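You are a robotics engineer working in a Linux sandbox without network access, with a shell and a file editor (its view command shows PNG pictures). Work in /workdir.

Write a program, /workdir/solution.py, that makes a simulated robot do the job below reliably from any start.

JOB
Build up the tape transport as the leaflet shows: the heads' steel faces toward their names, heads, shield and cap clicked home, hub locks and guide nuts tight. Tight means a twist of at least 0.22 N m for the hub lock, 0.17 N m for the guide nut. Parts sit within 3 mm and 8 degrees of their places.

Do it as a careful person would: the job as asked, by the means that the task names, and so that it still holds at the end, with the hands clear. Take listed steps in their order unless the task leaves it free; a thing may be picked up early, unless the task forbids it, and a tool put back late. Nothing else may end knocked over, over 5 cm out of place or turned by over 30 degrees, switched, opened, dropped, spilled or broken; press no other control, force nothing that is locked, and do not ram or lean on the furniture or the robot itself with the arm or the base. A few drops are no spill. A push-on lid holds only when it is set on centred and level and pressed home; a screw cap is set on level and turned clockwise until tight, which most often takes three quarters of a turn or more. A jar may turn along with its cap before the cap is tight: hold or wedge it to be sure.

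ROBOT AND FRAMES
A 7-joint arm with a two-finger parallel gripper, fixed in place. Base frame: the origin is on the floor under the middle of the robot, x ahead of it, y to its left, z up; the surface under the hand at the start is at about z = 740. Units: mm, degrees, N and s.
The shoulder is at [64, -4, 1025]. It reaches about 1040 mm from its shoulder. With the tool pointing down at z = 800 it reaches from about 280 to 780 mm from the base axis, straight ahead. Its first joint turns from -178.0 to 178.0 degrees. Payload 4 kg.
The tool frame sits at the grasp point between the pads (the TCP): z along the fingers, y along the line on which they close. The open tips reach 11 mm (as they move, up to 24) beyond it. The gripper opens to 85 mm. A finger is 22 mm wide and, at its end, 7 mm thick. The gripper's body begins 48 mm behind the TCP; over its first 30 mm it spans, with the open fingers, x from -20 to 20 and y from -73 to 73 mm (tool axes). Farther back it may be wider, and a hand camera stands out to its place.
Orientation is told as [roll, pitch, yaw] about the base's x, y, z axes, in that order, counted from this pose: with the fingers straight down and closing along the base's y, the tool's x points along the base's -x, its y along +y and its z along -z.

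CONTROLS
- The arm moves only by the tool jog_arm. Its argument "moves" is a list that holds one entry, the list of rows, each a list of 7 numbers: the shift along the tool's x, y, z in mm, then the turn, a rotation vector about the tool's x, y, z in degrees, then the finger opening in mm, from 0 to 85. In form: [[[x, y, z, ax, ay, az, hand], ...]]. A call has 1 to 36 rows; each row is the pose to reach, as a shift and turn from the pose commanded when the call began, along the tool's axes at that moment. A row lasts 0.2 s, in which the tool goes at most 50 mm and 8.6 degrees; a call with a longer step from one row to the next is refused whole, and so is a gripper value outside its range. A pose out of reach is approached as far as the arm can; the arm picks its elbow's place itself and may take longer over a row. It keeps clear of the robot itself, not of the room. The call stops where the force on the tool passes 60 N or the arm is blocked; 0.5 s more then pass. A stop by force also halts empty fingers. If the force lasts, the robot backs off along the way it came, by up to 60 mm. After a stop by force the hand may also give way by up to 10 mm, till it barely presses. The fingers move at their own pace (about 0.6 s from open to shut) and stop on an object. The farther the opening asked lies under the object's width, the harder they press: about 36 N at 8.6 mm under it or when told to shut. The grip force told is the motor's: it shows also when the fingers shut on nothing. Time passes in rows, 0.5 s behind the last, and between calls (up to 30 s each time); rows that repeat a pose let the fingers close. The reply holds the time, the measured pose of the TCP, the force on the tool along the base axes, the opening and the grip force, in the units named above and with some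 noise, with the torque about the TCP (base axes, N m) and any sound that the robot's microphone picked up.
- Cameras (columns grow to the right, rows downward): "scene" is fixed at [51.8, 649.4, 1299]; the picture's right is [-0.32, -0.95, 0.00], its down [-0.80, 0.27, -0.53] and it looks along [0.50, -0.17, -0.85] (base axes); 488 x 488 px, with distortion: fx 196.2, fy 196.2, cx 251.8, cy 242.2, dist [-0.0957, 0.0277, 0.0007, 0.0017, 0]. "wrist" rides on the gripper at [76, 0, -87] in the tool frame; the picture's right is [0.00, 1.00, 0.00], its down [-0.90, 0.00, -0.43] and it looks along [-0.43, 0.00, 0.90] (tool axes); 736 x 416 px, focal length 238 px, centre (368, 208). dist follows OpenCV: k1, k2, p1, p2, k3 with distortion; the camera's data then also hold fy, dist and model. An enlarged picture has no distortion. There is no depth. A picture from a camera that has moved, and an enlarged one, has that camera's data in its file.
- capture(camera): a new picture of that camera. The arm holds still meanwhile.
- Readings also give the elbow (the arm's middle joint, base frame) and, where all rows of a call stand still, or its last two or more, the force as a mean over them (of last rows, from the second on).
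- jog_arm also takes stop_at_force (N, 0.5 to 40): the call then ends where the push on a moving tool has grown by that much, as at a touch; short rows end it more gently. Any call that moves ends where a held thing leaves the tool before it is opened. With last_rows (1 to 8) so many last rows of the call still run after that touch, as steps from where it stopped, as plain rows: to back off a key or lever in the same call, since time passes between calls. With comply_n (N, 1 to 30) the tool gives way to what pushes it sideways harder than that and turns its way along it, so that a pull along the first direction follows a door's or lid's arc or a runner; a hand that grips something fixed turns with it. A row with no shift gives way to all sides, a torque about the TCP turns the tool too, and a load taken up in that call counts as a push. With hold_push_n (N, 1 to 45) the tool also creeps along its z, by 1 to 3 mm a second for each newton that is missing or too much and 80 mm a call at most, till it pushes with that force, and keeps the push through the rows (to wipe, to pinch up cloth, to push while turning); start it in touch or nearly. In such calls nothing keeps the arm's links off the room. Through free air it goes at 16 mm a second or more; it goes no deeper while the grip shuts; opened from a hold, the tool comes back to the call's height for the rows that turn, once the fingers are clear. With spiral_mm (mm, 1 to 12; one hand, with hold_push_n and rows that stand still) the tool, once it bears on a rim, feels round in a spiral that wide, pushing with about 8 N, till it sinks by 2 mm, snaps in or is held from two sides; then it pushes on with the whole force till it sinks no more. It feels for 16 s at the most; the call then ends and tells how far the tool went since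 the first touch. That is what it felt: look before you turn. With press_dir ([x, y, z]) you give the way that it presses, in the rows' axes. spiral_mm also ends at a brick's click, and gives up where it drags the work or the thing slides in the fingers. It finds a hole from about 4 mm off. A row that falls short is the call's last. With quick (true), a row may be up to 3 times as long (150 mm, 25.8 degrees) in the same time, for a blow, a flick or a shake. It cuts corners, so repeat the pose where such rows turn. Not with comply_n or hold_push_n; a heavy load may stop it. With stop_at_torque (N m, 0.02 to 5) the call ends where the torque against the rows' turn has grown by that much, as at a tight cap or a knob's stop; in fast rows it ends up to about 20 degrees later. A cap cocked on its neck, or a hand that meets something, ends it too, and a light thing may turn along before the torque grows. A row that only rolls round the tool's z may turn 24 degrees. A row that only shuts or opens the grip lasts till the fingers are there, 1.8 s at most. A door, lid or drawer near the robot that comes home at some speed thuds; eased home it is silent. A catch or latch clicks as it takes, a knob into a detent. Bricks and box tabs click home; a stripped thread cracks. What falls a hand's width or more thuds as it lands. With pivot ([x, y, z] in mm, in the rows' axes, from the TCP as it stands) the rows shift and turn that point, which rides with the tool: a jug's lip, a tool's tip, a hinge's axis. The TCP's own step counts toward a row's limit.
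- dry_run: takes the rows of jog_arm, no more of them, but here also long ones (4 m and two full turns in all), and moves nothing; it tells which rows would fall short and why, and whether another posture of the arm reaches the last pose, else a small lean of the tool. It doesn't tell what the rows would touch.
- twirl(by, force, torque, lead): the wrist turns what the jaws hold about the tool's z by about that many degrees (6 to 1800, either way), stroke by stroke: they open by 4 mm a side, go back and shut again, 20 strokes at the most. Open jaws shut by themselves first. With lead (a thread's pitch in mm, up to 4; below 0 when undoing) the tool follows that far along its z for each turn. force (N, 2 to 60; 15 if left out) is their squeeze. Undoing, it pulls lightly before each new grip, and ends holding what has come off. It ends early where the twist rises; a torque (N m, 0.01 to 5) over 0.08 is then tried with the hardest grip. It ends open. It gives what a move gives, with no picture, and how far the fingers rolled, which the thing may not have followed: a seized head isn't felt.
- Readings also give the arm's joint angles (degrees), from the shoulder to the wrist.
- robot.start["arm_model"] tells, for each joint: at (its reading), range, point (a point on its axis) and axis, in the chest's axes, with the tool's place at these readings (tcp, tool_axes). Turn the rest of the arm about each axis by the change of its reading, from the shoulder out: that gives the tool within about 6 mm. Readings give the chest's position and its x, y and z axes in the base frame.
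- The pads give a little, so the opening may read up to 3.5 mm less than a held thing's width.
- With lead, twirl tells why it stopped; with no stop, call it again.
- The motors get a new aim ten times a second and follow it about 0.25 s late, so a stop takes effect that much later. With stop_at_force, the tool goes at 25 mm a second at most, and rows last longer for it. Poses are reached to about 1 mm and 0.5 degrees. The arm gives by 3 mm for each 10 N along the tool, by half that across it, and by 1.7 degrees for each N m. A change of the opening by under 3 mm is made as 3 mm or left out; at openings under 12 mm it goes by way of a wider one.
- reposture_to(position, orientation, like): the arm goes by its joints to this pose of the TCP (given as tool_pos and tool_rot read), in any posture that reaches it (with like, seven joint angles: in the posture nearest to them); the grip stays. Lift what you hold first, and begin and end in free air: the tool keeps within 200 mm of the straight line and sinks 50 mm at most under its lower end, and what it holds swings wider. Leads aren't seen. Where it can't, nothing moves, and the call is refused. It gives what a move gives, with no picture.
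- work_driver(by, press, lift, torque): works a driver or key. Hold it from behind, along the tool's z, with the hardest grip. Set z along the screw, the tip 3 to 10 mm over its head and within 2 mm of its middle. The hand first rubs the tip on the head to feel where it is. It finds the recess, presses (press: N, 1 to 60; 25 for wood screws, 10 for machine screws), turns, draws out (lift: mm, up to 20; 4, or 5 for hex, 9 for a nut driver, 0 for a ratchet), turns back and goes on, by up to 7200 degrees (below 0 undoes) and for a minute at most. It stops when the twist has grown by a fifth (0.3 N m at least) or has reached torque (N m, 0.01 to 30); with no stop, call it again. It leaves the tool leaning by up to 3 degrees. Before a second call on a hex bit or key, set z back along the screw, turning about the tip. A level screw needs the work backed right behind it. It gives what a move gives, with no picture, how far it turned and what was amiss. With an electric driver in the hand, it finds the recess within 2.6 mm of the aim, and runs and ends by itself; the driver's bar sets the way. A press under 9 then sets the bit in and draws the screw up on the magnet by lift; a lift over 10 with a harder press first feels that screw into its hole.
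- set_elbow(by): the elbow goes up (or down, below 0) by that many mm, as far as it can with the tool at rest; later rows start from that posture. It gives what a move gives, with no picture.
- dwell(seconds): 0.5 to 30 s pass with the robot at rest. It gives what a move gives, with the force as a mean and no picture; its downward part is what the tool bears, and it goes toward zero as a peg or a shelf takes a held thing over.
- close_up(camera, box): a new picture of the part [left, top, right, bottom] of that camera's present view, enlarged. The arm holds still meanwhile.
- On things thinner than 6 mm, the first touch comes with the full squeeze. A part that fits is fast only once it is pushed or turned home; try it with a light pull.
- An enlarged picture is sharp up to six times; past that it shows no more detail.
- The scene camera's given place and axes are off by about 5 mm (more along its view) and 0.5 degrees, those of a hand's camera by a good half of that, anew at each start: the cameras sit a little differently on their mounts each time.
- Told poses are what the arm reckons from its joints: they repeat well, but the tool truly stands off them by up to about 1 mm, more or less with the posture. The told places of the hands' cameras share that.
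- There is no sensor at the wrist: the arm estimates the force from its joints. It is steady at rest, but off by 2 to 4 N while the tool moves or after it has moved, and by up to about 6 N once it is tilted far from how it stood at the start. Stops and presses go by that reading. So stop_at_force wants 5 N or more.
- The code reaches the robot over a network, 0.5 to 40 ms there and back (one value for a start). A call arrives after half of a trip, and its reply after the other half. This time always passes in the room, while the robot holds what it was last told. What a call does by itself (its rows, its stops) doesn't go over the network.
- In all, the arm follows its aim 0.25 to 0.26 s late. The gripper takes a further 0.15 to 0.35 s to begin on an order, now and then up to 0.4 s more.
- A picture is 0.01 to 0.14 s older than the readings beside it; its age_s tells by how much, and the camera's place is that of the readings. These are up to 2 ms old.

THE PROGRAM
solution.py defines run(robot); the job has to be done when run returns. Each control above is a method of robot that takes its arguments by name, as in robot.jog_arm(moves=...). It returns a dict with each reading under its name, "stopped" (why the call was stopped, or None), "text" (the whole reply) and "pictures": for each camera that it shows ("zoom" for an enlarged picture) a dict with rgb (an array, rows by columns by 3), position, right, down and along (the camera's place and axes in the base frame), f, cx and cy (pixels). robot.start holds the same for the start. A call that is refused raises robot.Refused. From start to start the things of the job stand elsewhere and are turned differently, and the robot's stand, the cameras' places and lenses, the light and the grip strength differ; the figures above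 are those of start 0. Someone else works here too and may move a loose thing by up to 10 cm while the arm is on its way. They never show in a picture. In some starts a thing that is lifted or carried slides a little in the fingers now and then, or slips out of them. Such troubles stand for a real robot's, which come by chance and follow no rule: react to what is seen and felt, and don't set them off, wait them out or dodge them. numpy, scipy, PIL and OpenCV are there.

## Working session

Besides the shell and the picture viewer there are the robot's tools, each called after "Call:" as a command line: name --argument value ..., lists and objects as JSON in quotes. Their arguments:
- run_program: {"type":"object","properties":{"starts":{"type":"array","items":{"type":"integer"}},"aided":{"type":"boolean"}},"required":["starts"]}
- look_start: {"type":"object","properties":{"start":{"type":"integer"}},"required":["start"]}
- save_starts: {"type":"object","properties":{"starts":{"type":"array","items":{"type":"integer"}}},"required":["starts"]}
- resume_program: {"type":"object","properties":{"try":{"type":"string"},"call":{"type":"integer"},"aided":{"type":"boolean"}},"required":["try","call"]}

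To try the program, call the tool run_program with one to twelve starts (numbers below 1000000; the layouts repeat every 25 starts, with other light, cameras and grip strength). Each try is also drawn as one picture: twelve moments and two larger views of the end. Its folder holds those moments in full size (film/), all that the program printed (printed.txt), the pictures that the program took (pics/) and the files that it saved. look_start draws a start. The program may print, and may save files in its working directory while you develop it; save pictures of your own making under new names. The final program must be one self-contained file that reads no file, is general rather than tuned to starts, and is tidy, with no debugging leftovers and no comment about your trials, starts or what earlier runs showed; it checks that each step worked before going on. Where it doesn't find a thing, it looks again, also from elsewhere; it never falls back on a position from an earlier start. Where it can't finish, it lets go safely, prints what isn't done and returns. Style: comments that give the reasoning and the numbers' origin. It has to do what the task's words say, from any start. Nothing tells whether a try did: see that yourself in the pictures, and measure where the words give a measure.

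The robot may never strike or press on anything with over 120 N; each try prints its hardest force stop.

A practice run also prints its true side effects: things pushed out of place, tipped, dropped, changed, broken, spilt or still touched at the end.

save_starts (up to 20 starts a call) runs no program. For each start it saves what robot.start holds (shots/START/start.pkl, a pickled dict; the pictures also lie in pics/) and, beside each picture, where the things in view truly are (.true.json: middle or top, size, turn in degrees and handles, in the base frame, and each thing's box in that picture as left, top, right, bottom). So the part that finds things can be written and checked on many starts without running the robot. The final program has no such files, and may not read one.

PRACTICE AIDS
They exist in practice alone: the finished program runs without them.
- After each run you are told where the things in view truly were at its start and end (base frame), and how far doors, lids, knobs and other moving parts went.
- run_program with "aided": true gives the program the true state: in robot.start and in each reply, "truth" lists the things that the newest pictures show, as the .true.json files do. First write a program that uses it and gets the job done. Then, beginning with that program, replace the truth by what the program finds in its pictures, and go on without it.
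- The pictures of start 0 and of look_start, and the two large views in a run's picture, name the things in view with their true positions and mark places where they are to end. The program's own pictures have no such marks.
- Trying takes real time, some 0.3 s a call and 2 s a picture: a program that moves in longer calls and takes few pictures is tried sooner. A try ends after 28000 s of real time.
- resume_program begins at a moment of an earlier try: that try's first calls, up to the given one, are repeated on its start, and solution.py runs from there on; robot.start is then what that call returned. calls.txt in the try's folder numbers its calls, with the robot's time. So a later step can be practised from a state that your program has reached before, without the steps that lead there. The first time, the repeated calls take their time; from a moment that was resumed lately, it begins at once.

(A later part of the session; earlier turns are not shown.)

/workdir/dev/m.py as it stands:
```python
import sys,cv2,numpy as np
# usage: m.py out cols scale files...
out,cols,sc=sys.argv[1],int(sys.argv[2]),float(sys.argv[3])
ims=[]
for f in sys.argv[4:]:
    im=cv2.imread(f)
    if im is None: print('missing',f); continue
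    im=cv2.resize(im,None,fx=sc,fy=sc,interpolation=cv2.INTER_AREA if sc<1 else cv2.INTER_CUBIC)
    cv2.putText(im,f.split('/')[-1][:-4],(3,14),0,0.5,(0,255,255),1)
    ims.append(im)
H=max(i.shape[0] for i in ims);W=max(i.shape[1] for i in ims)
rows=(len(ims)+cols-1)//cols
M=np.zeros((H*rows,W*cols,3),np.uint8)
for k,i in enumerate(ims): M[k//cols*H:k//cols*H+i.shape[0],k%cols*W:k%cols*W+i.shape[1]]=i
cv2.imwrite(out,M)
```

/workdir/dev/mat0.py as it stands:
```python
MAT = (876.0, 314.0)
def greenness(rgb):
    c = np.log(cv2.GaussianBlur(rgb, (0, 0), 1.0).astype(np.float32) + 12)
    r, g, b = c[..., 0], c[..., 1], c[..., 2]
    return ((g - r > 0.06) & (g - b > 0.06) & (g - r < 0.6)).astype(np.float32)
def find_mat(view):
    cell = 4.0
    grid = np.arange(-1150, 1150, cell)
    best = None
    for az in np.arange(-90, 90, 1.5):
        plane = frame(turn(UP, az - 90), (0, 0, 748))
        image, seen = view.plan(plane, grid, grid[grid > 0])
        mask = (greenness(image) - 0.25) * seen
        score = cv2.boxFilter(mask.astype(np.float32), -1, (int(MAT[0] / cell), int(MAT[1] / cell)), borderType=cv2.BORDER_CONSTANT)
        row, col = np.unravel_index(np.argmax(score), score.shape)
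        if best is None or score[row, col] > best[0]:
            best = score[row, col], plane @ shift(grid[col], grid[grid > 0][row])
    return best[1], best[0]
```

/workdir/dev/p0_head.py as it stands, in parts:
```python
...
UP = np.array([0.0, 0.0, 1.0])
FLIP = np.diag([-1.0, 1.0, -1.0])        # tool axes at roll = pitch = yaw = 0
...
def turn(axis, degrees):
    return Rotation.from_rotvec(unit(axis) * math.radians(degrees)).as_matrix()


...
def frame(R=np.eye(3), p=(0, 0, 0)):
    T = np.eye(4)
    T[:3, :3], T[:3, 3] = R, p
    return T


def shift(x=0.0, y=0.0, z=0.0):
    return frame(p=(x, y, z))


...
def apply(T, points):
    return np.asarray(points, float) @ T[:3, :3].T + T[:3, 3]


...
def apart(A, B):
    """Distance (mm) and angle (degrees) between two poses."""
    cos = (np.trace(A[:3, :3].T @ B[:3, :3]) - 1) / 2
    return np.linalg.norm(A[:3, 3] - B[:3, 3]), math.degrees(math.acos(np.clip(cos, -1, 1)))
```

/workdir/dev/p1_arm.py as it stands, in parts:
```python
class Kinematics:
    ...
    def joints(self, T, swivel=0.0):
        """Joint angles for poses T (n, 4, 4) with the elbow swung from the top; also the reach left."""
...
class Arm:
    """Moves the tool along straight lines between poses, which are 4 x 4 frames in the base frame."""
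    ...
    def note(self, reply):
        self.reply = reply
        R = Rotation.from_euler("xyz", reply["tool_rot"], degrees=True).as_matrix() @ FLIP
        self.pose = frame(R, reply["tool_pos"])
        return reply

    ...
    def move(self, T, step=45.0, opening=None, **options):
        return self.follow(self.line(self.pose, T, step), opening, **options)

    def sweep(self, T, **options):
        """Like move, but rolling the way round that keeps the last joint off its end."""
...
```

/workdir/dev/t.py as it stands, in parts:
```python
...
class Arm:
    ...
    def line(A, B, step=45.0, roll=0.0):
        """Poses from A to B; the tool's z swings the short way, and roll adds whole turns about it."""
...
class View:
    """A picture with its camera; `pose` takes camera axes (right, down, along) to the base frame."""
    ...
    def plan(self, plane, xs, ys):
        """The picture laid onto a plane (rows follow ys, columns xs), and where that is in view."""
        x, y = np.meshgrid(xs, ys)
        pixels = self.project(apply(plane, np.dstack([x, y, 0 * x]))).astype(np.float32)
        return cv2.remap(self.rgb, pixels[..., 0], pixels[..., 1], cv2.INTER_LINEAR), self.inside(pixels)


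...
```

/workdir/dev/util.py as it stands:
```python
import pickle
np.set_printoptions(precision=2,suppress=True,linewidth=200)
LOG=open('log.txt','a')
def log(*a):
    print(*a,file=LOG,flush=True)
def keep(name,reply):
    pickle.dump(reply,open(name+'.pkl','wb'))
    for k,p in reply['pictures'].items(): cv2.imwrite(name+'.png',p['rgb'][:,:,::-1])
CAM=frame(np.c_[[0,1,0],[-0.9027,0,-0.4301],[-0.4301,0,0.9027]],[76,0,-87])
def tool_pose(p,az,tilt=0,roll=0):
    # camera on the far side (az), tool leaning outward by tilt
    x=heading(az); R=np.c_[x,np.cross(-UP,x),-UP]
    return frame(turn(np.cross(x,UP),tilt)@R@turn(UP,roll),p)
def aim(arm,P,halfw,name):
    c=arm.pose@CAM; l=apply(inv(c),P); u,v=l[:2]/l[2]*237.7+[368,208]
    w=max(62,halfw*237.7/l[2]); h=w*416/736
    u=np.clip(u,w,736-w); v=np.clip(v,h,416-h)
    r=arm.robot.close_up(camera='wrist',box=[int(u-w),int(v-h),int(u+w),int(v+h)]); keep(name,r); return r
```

```bash
cd /workdir; cat runs/007_start9/log.txt runs/007_start13/log.txt; cd runs/007_start9;  python3 ../../dev/m.py ../../view/a.png 3 1 s4.png s2.png s0.png s5.png s3.png s1.png ../007_start13/{s4,s2,s0,s5,s3,s1}.png; cd /workdir; python3 -c "
import pickle,numpy as np,cv2
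for s in range(20):
    d=pickle.load(open(f'shots/{s}/start.pkl','rb'))
    cv2.imwrite(f'view/w{s}.png',d['pictures']['wrist']['rgb'][:,:,::-1])
"; python3 dev/m.py view/b.png 4 0.6 view/w{0..19}.png
```

```text
0 (np.float64(0.5048743706305493), 0.14142134727152628) [97.0, 30.7, 6.6, 70.5, 14.0, 64.3, -51.4] (array([[ 93.39,  30.74,   0.  ,  70.36,  18.  ,  65.01, -54.05]]), array([131.15]))
1 (np.float64(0.6587831611772121), 0.09999999998562095) [90.4, 40.9, 8.2, 56.5, 15.7, 60.4, -45.3] (array([[ 86.76,  40.97,  -0.  ,  56.28,  22.3 ,  61.36, -48.84]]), array([84.96]))
2 (np.float64(0.7867057109380814), 0.34996624974993146) [61.3, 8.5, 5.2, 103.0, 4.3, 46.9, -13.5] (array([[ 57.41,   8.65,  -0.  , 102.77,   6.3 ,  47.22, -15.82]]), array([268.89]))
3 (np.float64(0.6659393190193343), 0.22360677504447465) [60.3, 21.3, 7.8, 90.0, 2.5, 39.3, -10.4] (array([[ 54.9 ,  21.2 ,  -0.  ,  90.12,   7.8 ,  39.32, -14.64]]), array([210.42]))
4 (np.float64(2.537440723344141), 0.5677065269074586) [14.1, 18.4, 7.6, 89.7, -18.9, 55.4, 46.6] (array([[  8.58,  18.47,   0.  ,  89.68, -15.78,  54.88,  43.61]]), array([208.52]))
5 (np.float64(2.008097815628798), 0.3739228706370466) [16.9, 29.3, 4.5, 77.2, -23.4, 49.6, 42.8] (array([[ 14.67,  29.36,   0.  ,  77.02, -19.6 ,  48.82,  40.06]]), array([156.12]))
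0 (np.float64(0.9679598761099651), 0.18712489821471734) [78.1, 18.6, -5.1, 89.6, 18.1, 55.5, -46.1] (array([[ 82.06,  18.31,   0.  ,  89.96,  16.01,  54.93, -44.36]]), array([209.81]))
1 (np.float64(0.782762221650589), 0.3465409265754548) [73.9, 29.3, -2.9, 77.2, 21.6, 49.5, -41.5] (array([[ 75.86,  29.13,   0.  ,  77.47,  19.93,  48.8 , -40.79]]), array([157.9]))
2 (np.float64(0.9433270147052901), 0.32411250929238156) [31.1, 7.6, -4.8, 104.3, -4.3, 46.3, 11.8] (array([[ 35.85,   7.65,   0.  , 104.03,  -4.7 ,  46.67,  11.72]]), array([275.08]))
3 (np.float64(1.6568496440126181), 0.37410507195633064) [34.6, 20.7, -4.6, 91.1, -2.1, 38.5, 7.7] (array([[37.74, 20.31,  0.  , 91.5 , -5.82, 38.53, 10.86]]), array([216.6]))
4 (np.float64(1.6323975776433435), 0.6403116308551803) [-6.8, 30.5, -4.6, 71.4, -16.2, 64.2, 53.5] (array([[ -3.48,  30.04,   0.  ,  71.59, -18.1 ,  64.52,  54.33]]), array([135.68]))
5 (np.float64(0.6782192039900675), 0.7480776095910749) [1.0, 40.4, -5.4, 57.2, -17.1, 60.2, 46.0] (array([[  3.21,  40.16,   0.  ,  57.86, -22.47,  60.66,  49.19]]), array([89.7]))
```

View /workdir/view/a.png

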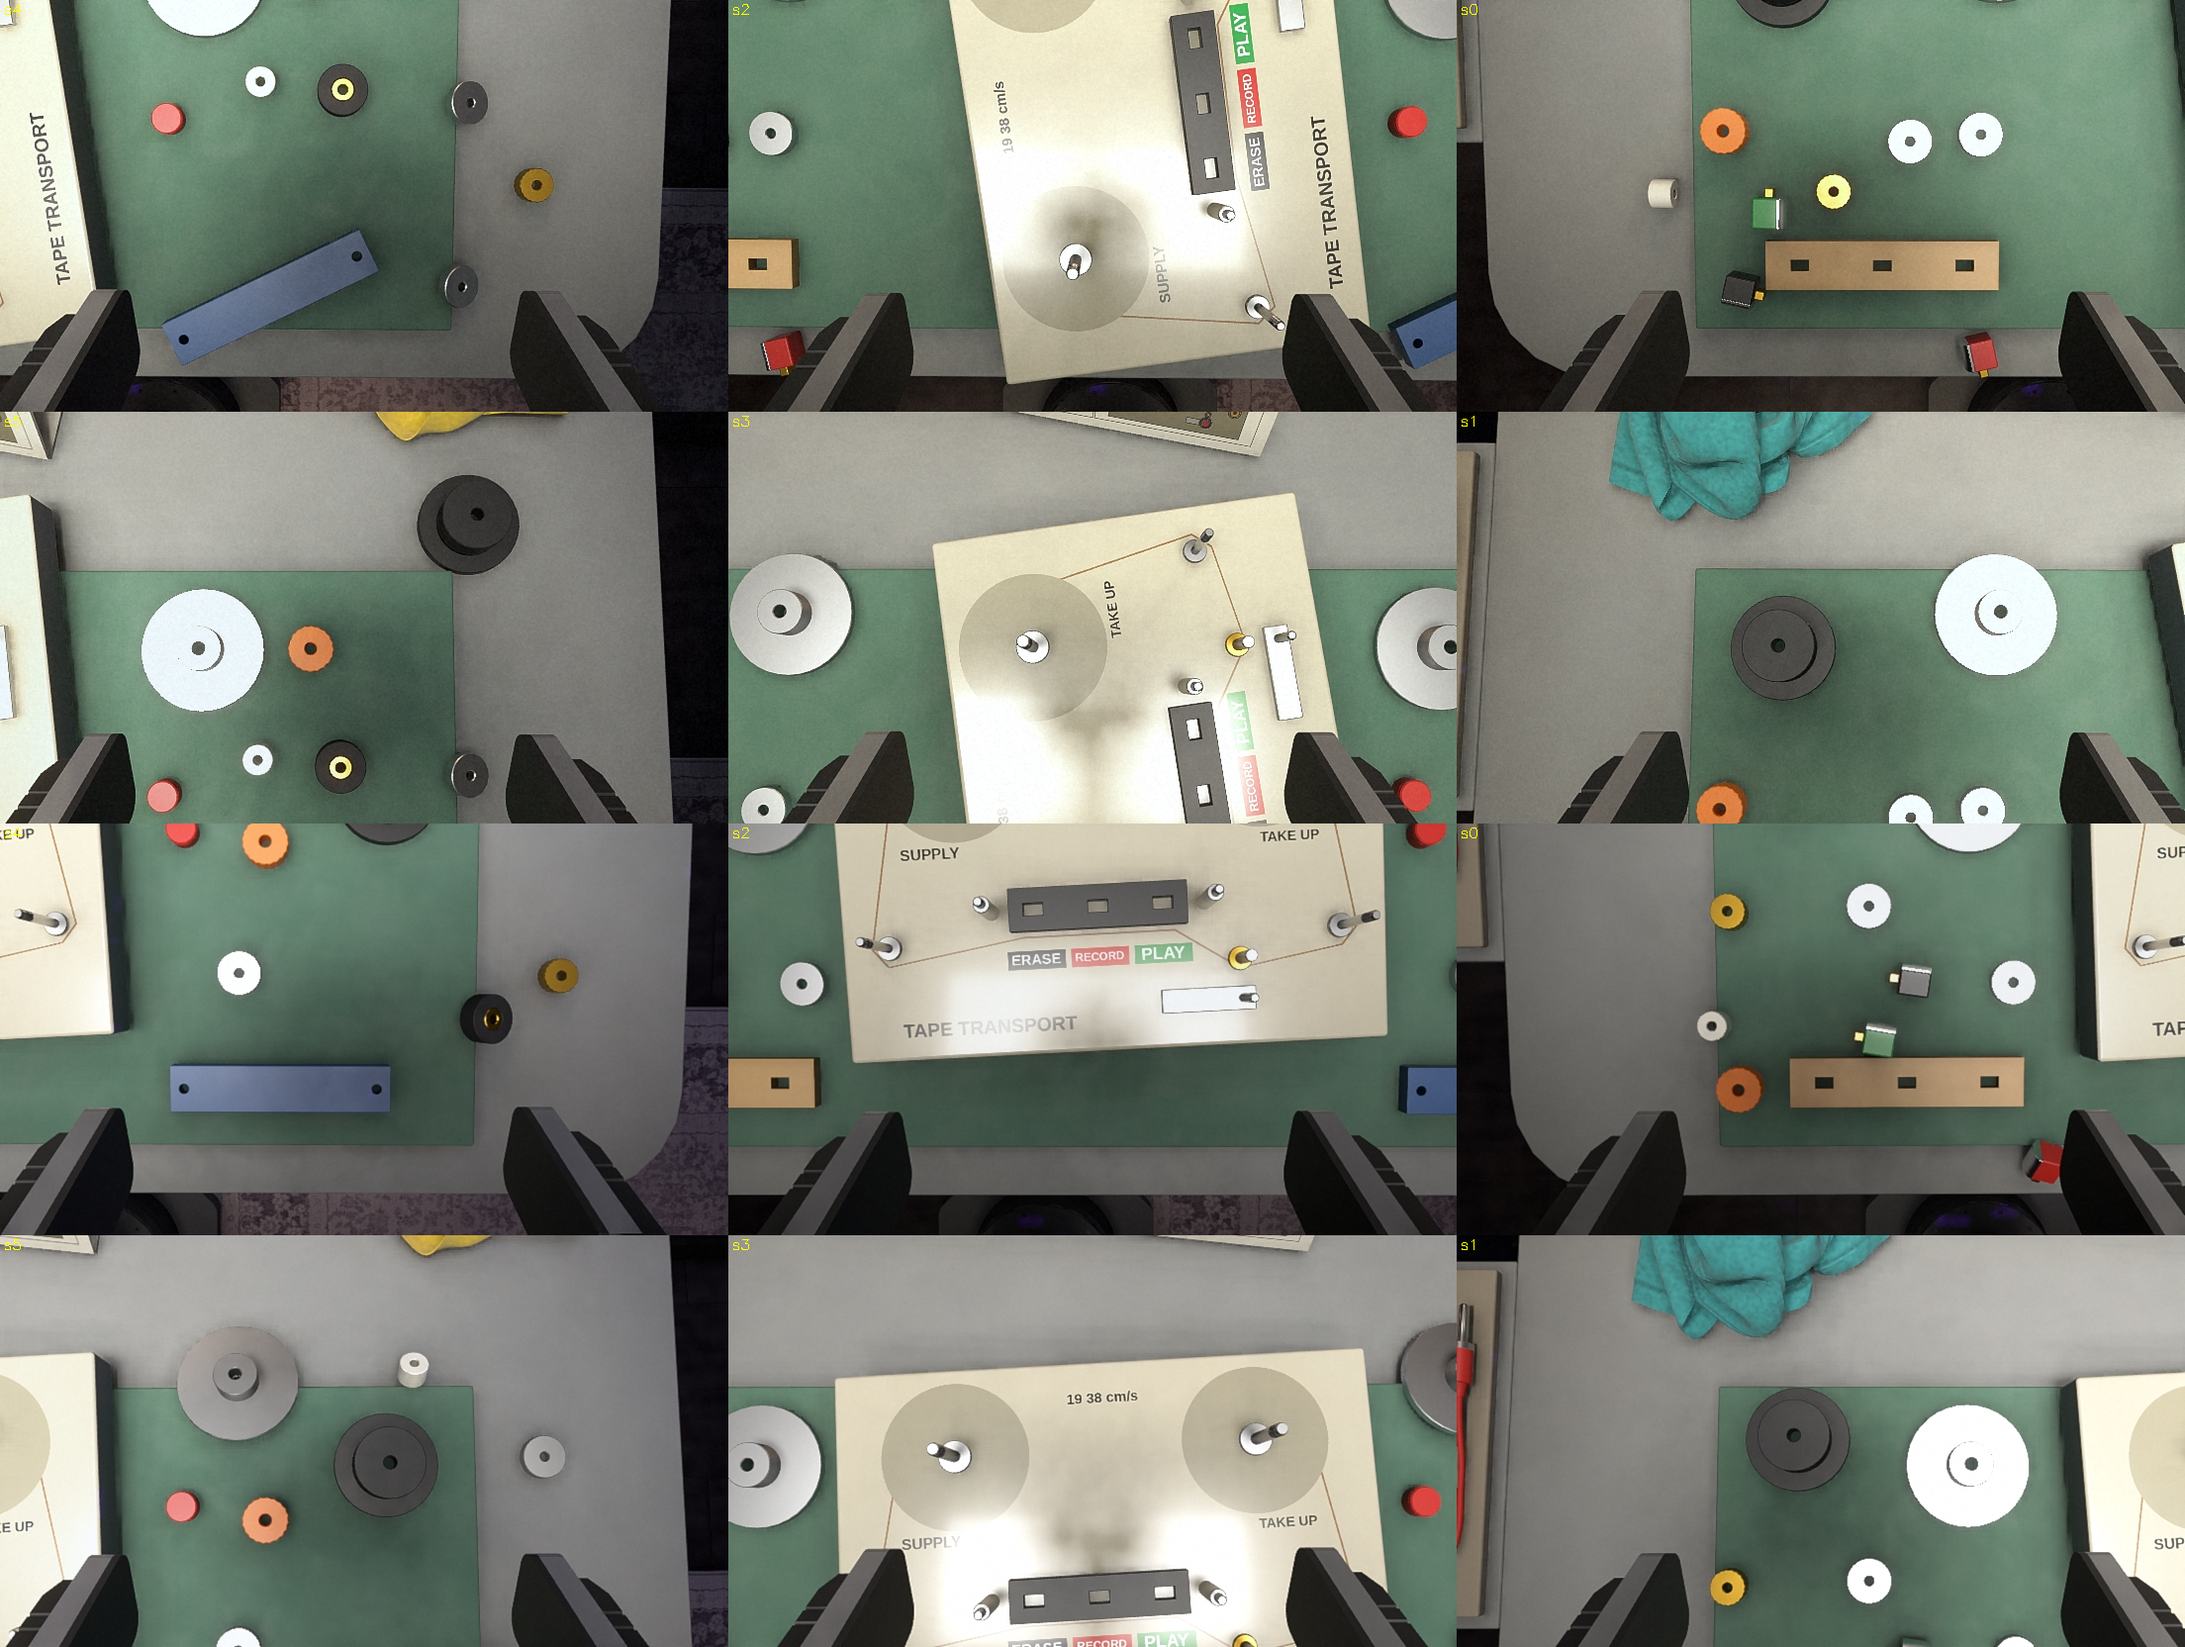

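View /workdir/view/b.png

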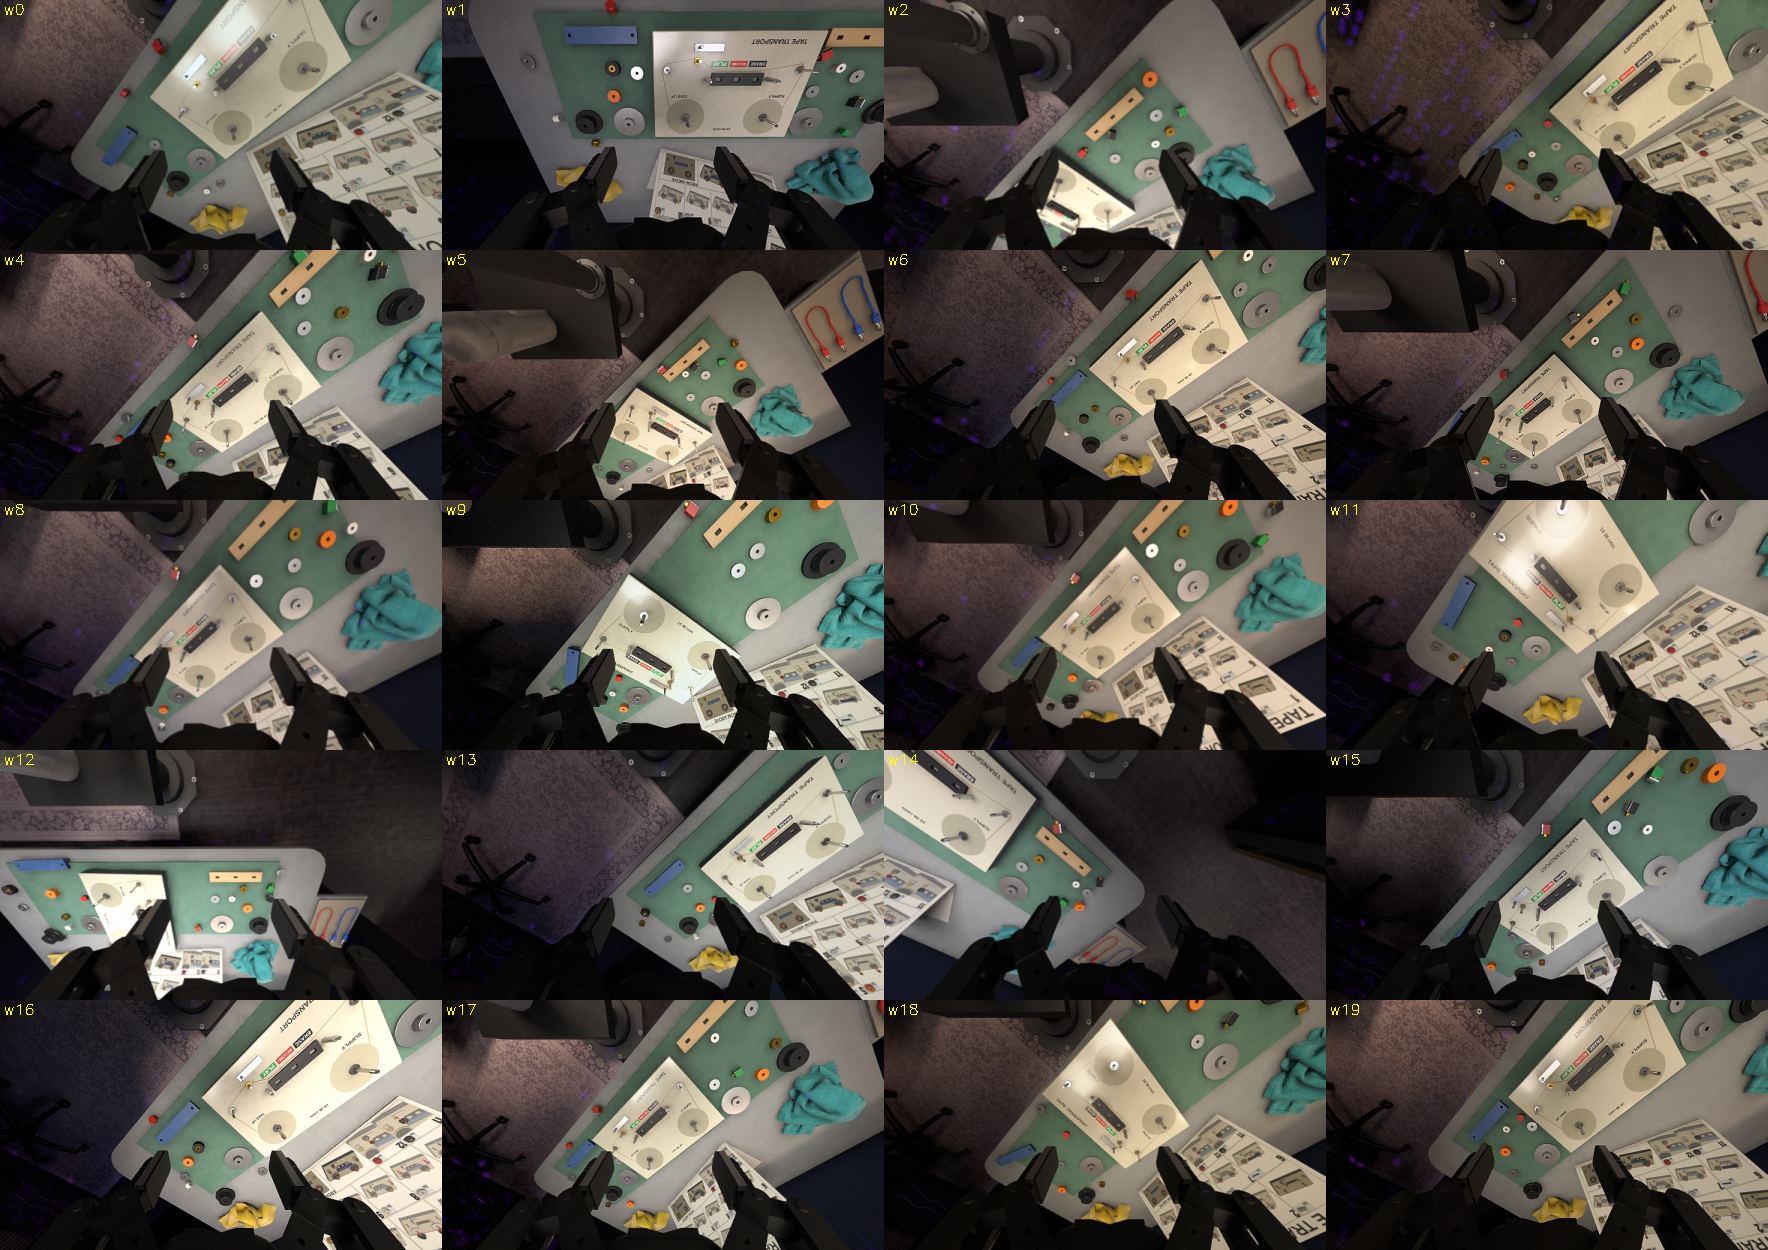

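```bash
cd /workdir; cat dev/p0_head.py dev/p1_arm.py dev/p2_cam.py dev/mat0.py dev/util.py > solution.py; cat >> solution.py <<'E'
def look_pose(P,az,tilt,d,roll=0,up=0):
    T=tool_pose([0,0,0],az,tilt,roll)
    ray=T[:3,:3]@turn([0,1,0],up)@CAM[:3,2]
    T[:3,3]=P-ray*d-T[:3,:3]@CAM[:3,3]
    return T
def settle(arm,T):
    arm.sweep(T); a=apart(T,arm.pose); arm.move(T); b=apart(T,arm.pose); arm.move(T); log(np.array([a,b,apart(T,arm.pose)]).ravel(),arm.reply['joint angles'])
def run(robot):
    arm=Arm(robot)
    t=robot.start['truth'][0]
    D=frame(turn(UP,t['yaw']),[*t['centre'][:2],778])
    pickle.dump(D,open('deck.pkl','wb'))
    az=math.degrees(math.atan2(D[1,3],D[0,3]))
    arm.move(frame(arm.pose[:3,:3],[*arm.pose[:2,3],1060]))
    k=0
    for roll in (-135,-90,-45,0,45,90,135):
        T=tool_pose(apply(D,[0,-20,130+30*(k%2)]),az,0,roll); settle(arm,T)
        keep(f'd{k}',robot.capture(camera='wrist')); k+=1
    for x,y in ((-100,65),(100,65),(-150,-40),(150,-40),(-70,-20),(0,-20),(70,-20),(90,-70)):
        for roll,tilt in ((80,-10),(0,-15),(-80,-10)):
            P=apply(D,[x,y,25])
            T=look_pose(P,az-roll,tilt,230); settle(arm,T)
            aim(arm,P,90,f'd{k}'); k+=1
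E
```

```text
(no output)
```

Call:
run_program --starts '[17]' --aided true

```text
start 17: the program ran to its end; ended at 141 s after 125 calls; force stops 0; side effects: none; picture: runs/008_start17/film.png
truly, at the start (base frame, mm): transport deck middle [424.0, 339.0, 794.0], turned -45.0 degrees; reel table middle [339.0, 593.0, 758.0], turned 134.0 degrees; hub adaptor middle [214.0, 723.0, 763.0], turned 47.0 degrees; guide flange middle [287.0, 518.0, 752.0], turned -18.0 degrees; guide flange middle [105.0, 580.0, 752.0], turned -131.0 degrees; guide sleeve middle [167.0, 497.0, 756.0], turned -81.0 degrees; reel table middle [672.0, 215.0, 758.0], turned -45.0 degrees; hub adaptor middle [754.0, 144.0, 763.0], turned -45.0 degrees; guide flange middle [578.0, 190.0, 752.0], turned -80.0 degrees; guide flange middle [668.0, -19.0, 752.0], turned -102.0 degrees; guide sleeve middle [792.0, 25.0, 748.0], turned -16.0 degrees; pinch roller middle [699.0, 92.0, 756.0], turned 83.0 degrees; hub lock middle [258.0, 650.0, 756.0], turned 81.0 degrees; guide nut middle [179.0, 664.0, 754.0], turned 44.0 degrees; hub lock middle [835.0, 209.0, 748.0], turned -103.0 degrees; guide nut middle [845.0, 103.0, 746.0], turned -24.0 degrees
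truly, at the end (base frame, mm): transport deck middle [424.0, 339.0, 794.0], turned -45.0 degrees; reel table middle [339.0, 593.0, 758.0], turned 134.0 degrees; hub adaptor middle [214.0, 723.0, 763.0], turned 47.0 degrees; guide flange middle [287.0, 518.0, 752.0], turned -18.0 degrees; guide flange middle [105.0, 580.0, 752.0], turned -131.0 degrees; guide sleeve middle [167.0, 497.0, 756.0], turned -81.0 degrees; reel table middle [672.0, 215.0, 758.0], turned -45.0 degrees; hub adaptor middle [754.0, 144.0, 763.0], turned -45.0 degrees; guide flange middle [578.0, 190.0, 752.0], turned -80.0 degrees; guide flange middle [668.0, -19.0, 752.0], turned -102.0 degrees; guide sleeve middle [792.0, 25.0, 748.0], turned -16.0 degrees; pinch roller middle [699.0, 92.0, 756.0], turned 83.0 degrees; hub lock middle [258.0, 650.0, 756.0], turned 81.0 degrees; guide nut middle [179.0, 664.0, 754.0], turned 44.0 degrees; hub lock middle [835.0, 209.0, 748.0], turned -103.0 degrees; guide nut middle [845.0, 103.0, 746.0], turned -24.0 degrees
```

```bash
cd /workdir; head -12 runs/008_start17/log.txt; cat dev/p0_head.py dev/p1_arm.py dev/p2_cam.py > dev/t.py; cat >> dev/t.py <<'E'
import pickle
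D=pickle.load(open('runs/008_start17/deck.pkl','rb'))
xs=np.arange(-200,200,.25); ys=np.arange(140,-140,-.25)
r=pickle.load(open('runs/006_start3/deck_top.pkl','rb'))
D=frame(turn(UP,-45),[424.3,410.1,778])
im,_=View(r['pictures']['zoom']).plan(D,xs,ys); im=im[:,:,::-1].copy()
for x in range(-200,200,20):
    cv2.line(im,((x+200)*4,0),((x+200)*4,1120),(255,0,0),1); cv2.putText(im,str(x),((x+200)*4,12),0,.45,(0,255,255))
for y in range(-140,140,20):
    cv2.line(im,(0,(140-y)*4),(1600,(140-y)*4),(255,0,0),1); cv2.putText(im,str(y),(0,(140-y)*4),0,.45,(0,255,255))
cv2.imwrite('view/a.png',im)
E
python3 dev/t.py
```

```text
[1.34 0.29 0.96 0.23 0.75 0.27] [45.9, 30.3, 4.7, 92.5, -2.6, 57.4, 133.3]
[0.59 0.5  0.58 0.34 1.32 0.41] [53.2, 28.8, 16.1, 90.0, -8.8, 62.7, 93.4]
[0.9  0.19 0.72 0.28 0.9  0.26] [60.0, 31.7, 26.8, 93.1, -16.1, 59.0, 55.0]
[0.91 0.26 1.12 0.11 0.41 0.11] [67.7, 31.7, 39.1, 90.6, -21.2, 65.3, 14.8]
[0.43 0.2  0.43 0.25 0.53 0.39] [74.0, 36.9, 50.4, 94.1, -31.1, 63.7, -21.3]
[0.67 0.11 0.86 0.19 0.3  0.19] [79.6, 39.4, 62.9, 91.1, -36.3, 72.4, -61.7]
[0.39 0.59 0.6  0.31 1.3  0.23] [83.0, 46.8, 71.8, 94.0, -45.9, 73.9, -99.1]
[0.76 0.42 0.68 0.43 0.7  0.46] [68.5, 48.7, 52.7, 72.2, -46.8, 82.1, -57.5]
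[0.9  0.24 1.02 0.16 0.71 0.19] [56.4, 66.3, 35.5, 22.7, -33.6, 109.6, -4.9]
[0.11 0.55 1.11 0.28 0.63 0.35] [74.4, 49.4, 30.2, 58.8, -13.4, 80.3, 68.4]
[0.7  0.49 0.69 0.43 1.05 0.38] [46.8, 54.1, 55.3, 61.9, -48.9, 90.0, -40.4]
[0.4  0.18 0.55 0.35 0.39 0.39] [37.0, 71.5, 41.1, 9.4, -37.3, 116.5, 8.8]
```

View /workdir/view/a.png

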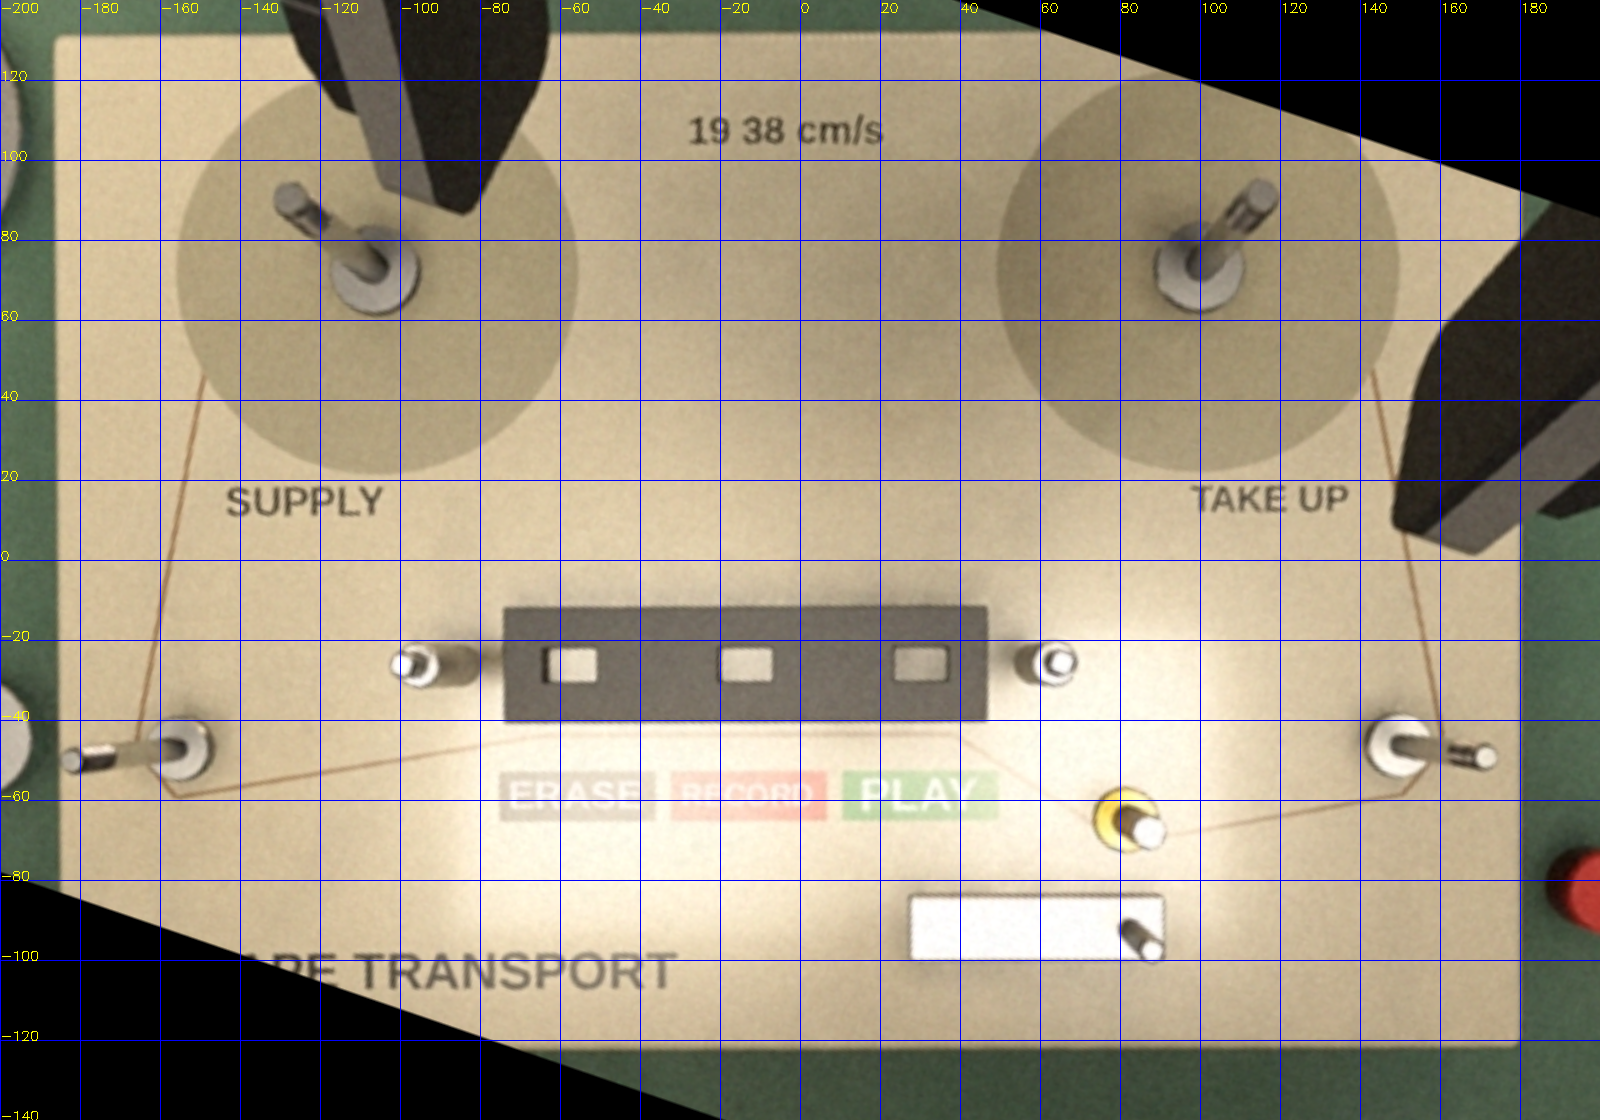

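```bash
cd /workdir; cat >> dev/util.py <<'E'
def look_pose(P,az,tilt,d,roll=0,up=0):
    T=tool_pose([0,0,0],az,tilt,roll)
    ray=T[:3,:3]@turn([0,1,0],up)@CAM[:3,2]
    T[:3,3]=P-ray*d-T[:3,:3]@CAM[:3,3]
    return T
def repost(arm,T):
    q=arm.kin.joints(T[None])[0][0]
    rpy=Rotation.from_matrix(T[:3,:3]@FLIP).as_euler('xyz',degrees=True)
    return arm.note(arm.robot.reposture_to(position=[float(v) for v in T[:3,3]],orientation=[float(v) for v in rpy],like=[float(v) for v in q]))
def err(T,arm):
    return np.r_[arm.pose[:3,3]-T[:3,3],Rotation.from_matrix(arm.pose[:3,:3]@T[:3,:3].T).as_rotvec(degrees=True)]
E
cat dev/p0_head.py dev/p1_arm.py dev/p2_cam.py dev/mat0.py dev/util.py > solution.py; cat >> solution.py <<'E'
import time
def run(robot):
    arm=Arm(robot)
    T=tool_pose([424,339,1000],45,0,0)
    t=time.time(); r=repost(arm,T); log(time.time()-t,r['text'],err(T,arm))
    def step(d,n=1,hold=0,tag='',**k):
        nonlocal T
        d=np.array(d,float)
        rows=[[*(d*i/n),0,0,0,85] for i in range(1,n+1)]; rows+=[rows[-1]]*hold
        t=time.time()
        r=arm.note(robot.jog_arm(moves=[[[float(v) for v in x] for x in rows]],**k)); T=T@shift(*d)
        log(tag,d,n,hold,err(T,arm),r['force'],r['time'],round(time.time()-t,2))
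    for i in range(3): step([0,0,0])
    step([0,0,0],1,10)
    for i in range(4): step([0.3,0,0])
    for i in range(4): step([0,-0.5,0])
    for i in range(3): step([0,0,1])
    for i in range(3): step([0,0,10],5)
    for i in range(3): step([0,0,-10],1,3)
    for i in range(3): step([0,0,10],5,0,'sf',stop_at_force=8)
    r=arm.note(robot.dwell(seconds=2)); log(err(T,arm),r['text'])
    for i in range(3): step([30,0,0],1)
    for i in range(3): step([-30,0,0],1)
    for roll in (90,-90,150):
        T=tool_pose([524,239,950],45,10,roll)
        t=time.time(); r=repost(arm,T); log(time.time()-t,r['time'],r['joint angles'],err(T,arm))
    log(robot.dry_run(moves=[[[0,0,-400,0,0,0,85]]]))
E
```

```text
(no output)
```

Call:
run_program --starts '[17]'

```text
start 17: the program ran to its end; ended at 66 s after 36 calls; force stops 0; side effects: none; picture: runs/009_start17/film.png
truly, at the start (base frame, mm): transport deck middle [424.0, 339.0, 794.0], turned -45.0 degrees; reel table middle [339.0, 593.0, 758.0], turned 134.0 degrees; hub adaptor middle [214.0, 723.0, 763.0], turned 47.0 degrees; guide flange middle [287.0, 518.0, 752.0], turned -18.0 degrees; guide flange middle [105.0, 580.0, 752.0], turned -131.0 degrees; guide sleeve middle [167.0, 497.0, 756.0], turned -81.0 degrees; reel table middle [672.0, 215.0, 758.0], turned -45.0 degrees; hub adaptor middle [754.0, 144.0, 763.0], turned -45.0 degrees; guide flange middle [578.0, 190.0, 752.0], turned -80.0 degrees; guide flange middle [668.0, -19.0, 752.0], turned -102.0 degrees; guide sleeve middle [792.0, 25.0, 748.0], turned -16.0 degrees; pinch roller middle [699.0, 92.0, 756.0], turned 83.0 degrees; hub lock middle [258.0, 650.0, 756.0], turned 81.0 degrees; guide nut middle [179.0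, 664.0, 754.0], turned 44.0 degrees; hub lock middle [835.0, 209.0, 748.0], turned -103.0 degrees; guide nut middle [845.0, 103.0, 746.0], turned -24.0 degrees
truly, at the end (base frame, mm): transport deck middle [424.0, 339.0, 794.0], turned -45.0 degrees; reel table middle [339.0, 593.0, 758.0], turned 134.0 degrees; hub adaptor middle [214.0, 723.0, 763.0], turned 47.0 degrees; guide flange middle [287.0, 518.0, 752.0], turned -18.0 degrees; guide flange middle [105.0, 580.0, 752.0], turned -131.0 degrees; guide sleeve middle [167.0, 497.0, 756.0], turned -81.0 degrees; reel table middle [672.0, 215.0, 758.0], turned -45.0 degrees; hub adaptor middle [754.0, 144.0, 763.0], turned -45.0 degrees; guide flange middle [578.0, 190.0, 752.0], turned -80.0 degrees; guide flange middle [668.0, -19.0, 752.0], turned -102.0 degrees; guide sleeve middle [792.0, 25.0, 748.0], turned -16.0 degrees; pinch roller middle [699.0, 92.0, 756.0], turned 83.0 degrees; hub lock middle [258.0, 650.0, 756.0], turned 81.0 degrees; guide nut middle [179.0, 664.0, 754.0], turned 44.0 degrees; hub lock middle [835.0, 209.0, 748.0], turned -103.0 degrees; guide nut middle [845.0, 103.0, 746.0], turned -24.0 degrees
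```

```bash
cd /workdir; cat runs/009_start17/log.txt
```

```text
1.5144639015197754 time: 6.8
tool_pos: [424.2, 339.0, 999.6]
tool_rot: [0.0, 0.0, -134.7]
force: [1.4, -0.4, 0.9]
torque: [0.08, 0.17, 0.04]
grip_width: 85.1
gripper_force: 0.0
joint angles: [42.4, 27.8, -0.7, 78.5, 0.4, 73.8, 2.2]
elbow: [208.1, 127.9, 1397.1]
chest position: [0.0, -0.0, 1024.7]
chest axes: [[1.0, 0.0, 0.0], [0.0, 1.0, 0.0], [0.0, 0.0, 1.0]] [ 0.2  0.  -0.4  0.   0.   0.3]
 [0. 0. 0.] 1 0 [ 0.1  0.  -0.4  0.   0.  -0.2] [1.6, 1.2, 0.4] 7.5 0.52
 [0. 0. 0.] 1 0 [ 0.1  0.  -0.4  0.   0.  -0.2] [1.6, 1.2, 0.4] 8.3 0.2
 [0. 0. 0.] 1 0 [ 0.1  0.  -0.4  0.   0.  -0.2] [1.6, 1.2, 0.4] 9.0 0.2
 [0. 0. 0.] 1 10 [ 0.1  0.  -0.4  0.   0.  -0.2] [1.6, 1.2, 0.4] 11.7 0.54
 [0.3 0.  0. ] 1 0 [-0.11 -0.21 -0.4   0.    0.   -0.2 ] [1.5, 1.2, 0.4] 12.4 0.2
 [0.3 0.  0. ] 1 0 [-0.32 -0.42 -0.4   0.    0.   -0.2 ] [1.6, 1.1, 0.4] 13.2 0.42
 [0.3 0.  0. ] 1 0 [-0.54 -0.64 -0.4   0.    0.   -0.2 ] [1.6, 1.1, 0.4] 13.9 0.19
 [0.3 0.  0. ] 1 0 [-0.05 -0.05 -0.2  -0.07  0.07 -0.2 ] [1.9, 0.0, 2.2] 14.6 0.21
 [ 0.  -0.5  0. ] 1 0 [ 0.31 -0.5   0.1   0.    0.   -0.2 ] [1.9, 0.0, 2.1] 15.3 0.19
 [ 0.  -0.5  0. ] 1 0 [ 0.56  0.04  0.1   0.    0.   -0.2 ] [1.6, 0.2, 2.0] 16.1 0.2
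 [ 0.  -0.5  0. ] 1 0 [-0.29 -0.51  0.2   0.    0.   -0.2 ] [3.2, 0.4, 1.7] 16.8 0.18
 [ 0.  -0.5  0. ] 1 0 [-0.23  0.34  0.4   0.    0.   -0.2 ] [2.6, 0.3, 1.1] 17.5 0.19
 [0. 0. 1.] 1 0 [-0.03 -0.06 -0.3   0.    0.   -0.2 ] [2.6, 0.1, 1.0] 18.2 0.35
 [0. 0. 1.] 1 0 [-0.13  0.24  0.1   0.    0.   -0.2 ] [2.1, -0.6, 0.2] 19.0 0.19
 [0. 0. 1.] 1 0 [-0.13  0.14 -0.1   0.    0.   -0.2 ] [2.7, -0.8, 0.3] 19.7 0.19
 [ 0.  0. 10.] 5 0 [-0.13  0.24 -0.4  -0.07  0.07 -0.2 ] [1.7, -1.1, -0.4] 21.2 0.38
 [ 0.  0. 10.] 5 0 [-0.13  0.34  0.1   0.    0.   -0.2 ] [0.6, 0.0, 0.9] 22.7 0.37
 [ 0.  0. 10.] 5 0 [ 0.07 -0.16 -0.4  -0.07  0.07 -0.2 ] [1.0, 0.8, -0.1] 24.3 0.57
 [  0.   0. -10.] 1 3 [-0.03 -0.16 -0.1   0.    0.   -0.2 ] [-0.2, -0.5, -0.6] 25.6 0.31
 [  0.   0. -10.] 1 3 [-0.13 -0.06  0.3   0.    0.   -0.2 ] [1.7, 0.9, 0.0] 26.9 0.32
 [  0.   0. -10.] 1 3 [-0.13 -0.16  0.4   0.    0.   -0.2 ] [0.7, -0.9, -1.0] 28.2 0.34
sf [ 0.  0. 10.] 5 0 [-0.03  0.24 -0.1   0.    0.   -0.2 ] [-0.5, 1.6, 0.3] 29.8 0.55
sf [ 0.  0. 10.] 5 0 [-0.13 -0.16 -0.1   0.    0.   -0.2 ] [1.2, 1.4, 1.7] 31.3 0.37
sf [ 0.  0. 10.] 5 0 [-0.33 -0.36 -0.2  -0.07  0.07 -0.2 ] [1.1, 0.0, 0.9] 32.8 0.38
[-0.23 -0.26  0.    0.    0.   -0.2 ] time: 35.3
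tool_pos: [423.2, 341.0, 967.0]
tool_rot: [0.0, 0.0, -135.2]
force: [1.1, 0.0, 1.0]
mean force: [1.17, 0.01, 0.98]
torque: [0.08, 0.19, 0.07]
grip_width: 85.1
gripper_force: 0.2
joint angles: [42.4, 29.3, -1.1, 82.2, 0.6, 68.5, 1.3]
elbow: [216.2, 134.9, 1392.1]
chest position: [0.0, -0.0, 1024.7]
chest axes: [[1.0, 0.0, 0.0], [0.0, 1.0, 0.0], [0.0, 0.0, 1.0]]
 [30.  0.  0.] 1 0 [ 0.15  0.02 -0.2  -0.14  0.14 -0.2 ] [-0.3, -1.9, -0.7] 36.1 0.48
 [30.  0.  0.] 1 0 [-0.16 -0.29  0.3  -0.14  0.14 -0.2 ] [-1.0, -1.1, 0.7] 36.8 0.21
 [30.  0.  0.] 1 0 [ 0.33  0.1   0.6  -0.07  0.07 -0.2 ] [1.6, 0.2, 1.0] 37.5 0.22
 [-30.   0.   0.] 1 0 [ 0.14 -0.49 -0.3   0.07 -0.07 -0.2 ] [2.3, -0.7, 0.6] 38.2 0.21
 [-30.   0.   0.] 1 0 [ 0.05  0.02  0.1   0.07 -0.07 -0.2 ] [2.8, 0.9, 1.3] 39.0 0.21
 [-30.   0.   0.] 1 0 [ 0.17  0.04 -0.2   0.07 -0.07 -0.2 ] [1.9, 0.3, -0.6] 39.7 0.2
1.0063574314117432 43.9 [25.4, 27.2, 0.5, 90.1, -4.4, 53.6, -67.8] [ 0.3  -0.9  -0.3  -0.14  0.14 -0.2 ]
2.402550220489502 53.7 [22.9, 27.2, -3.3, 90.3, -2.1, 53.1, 110.4] [-0.3 -0.1 -0.4 -0.  -0.  -0.1]
3.190678358078003 66.4 [26.8, 27.0, 2.6, 90.4, -5.7, 53.3, -126.3] [-0.3  -0.3   0.   -0.06 -0.05  0.21]
{'stopped': None, 'text': 'would fall short: row 1 (row 1: joint 6 at its end (1 is at the shoulder); short by 46.0 mm and 0.0 degrees; no clear posture reaches the last pose from here; it does with the tool turned by [8.0, -13.0, -1.0] degrees about the base axes)', 'would fall short': 'row 1 (row 1: joint 6 at its end (1 is at the shoulder); short by 46.0 mm and 0.0 degrees; no clear posture reaches the last pose from here; it does with the tool turned by [8.0, -13.0, -1.0] degrees about the base axes)', 'pictures': {}}
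```

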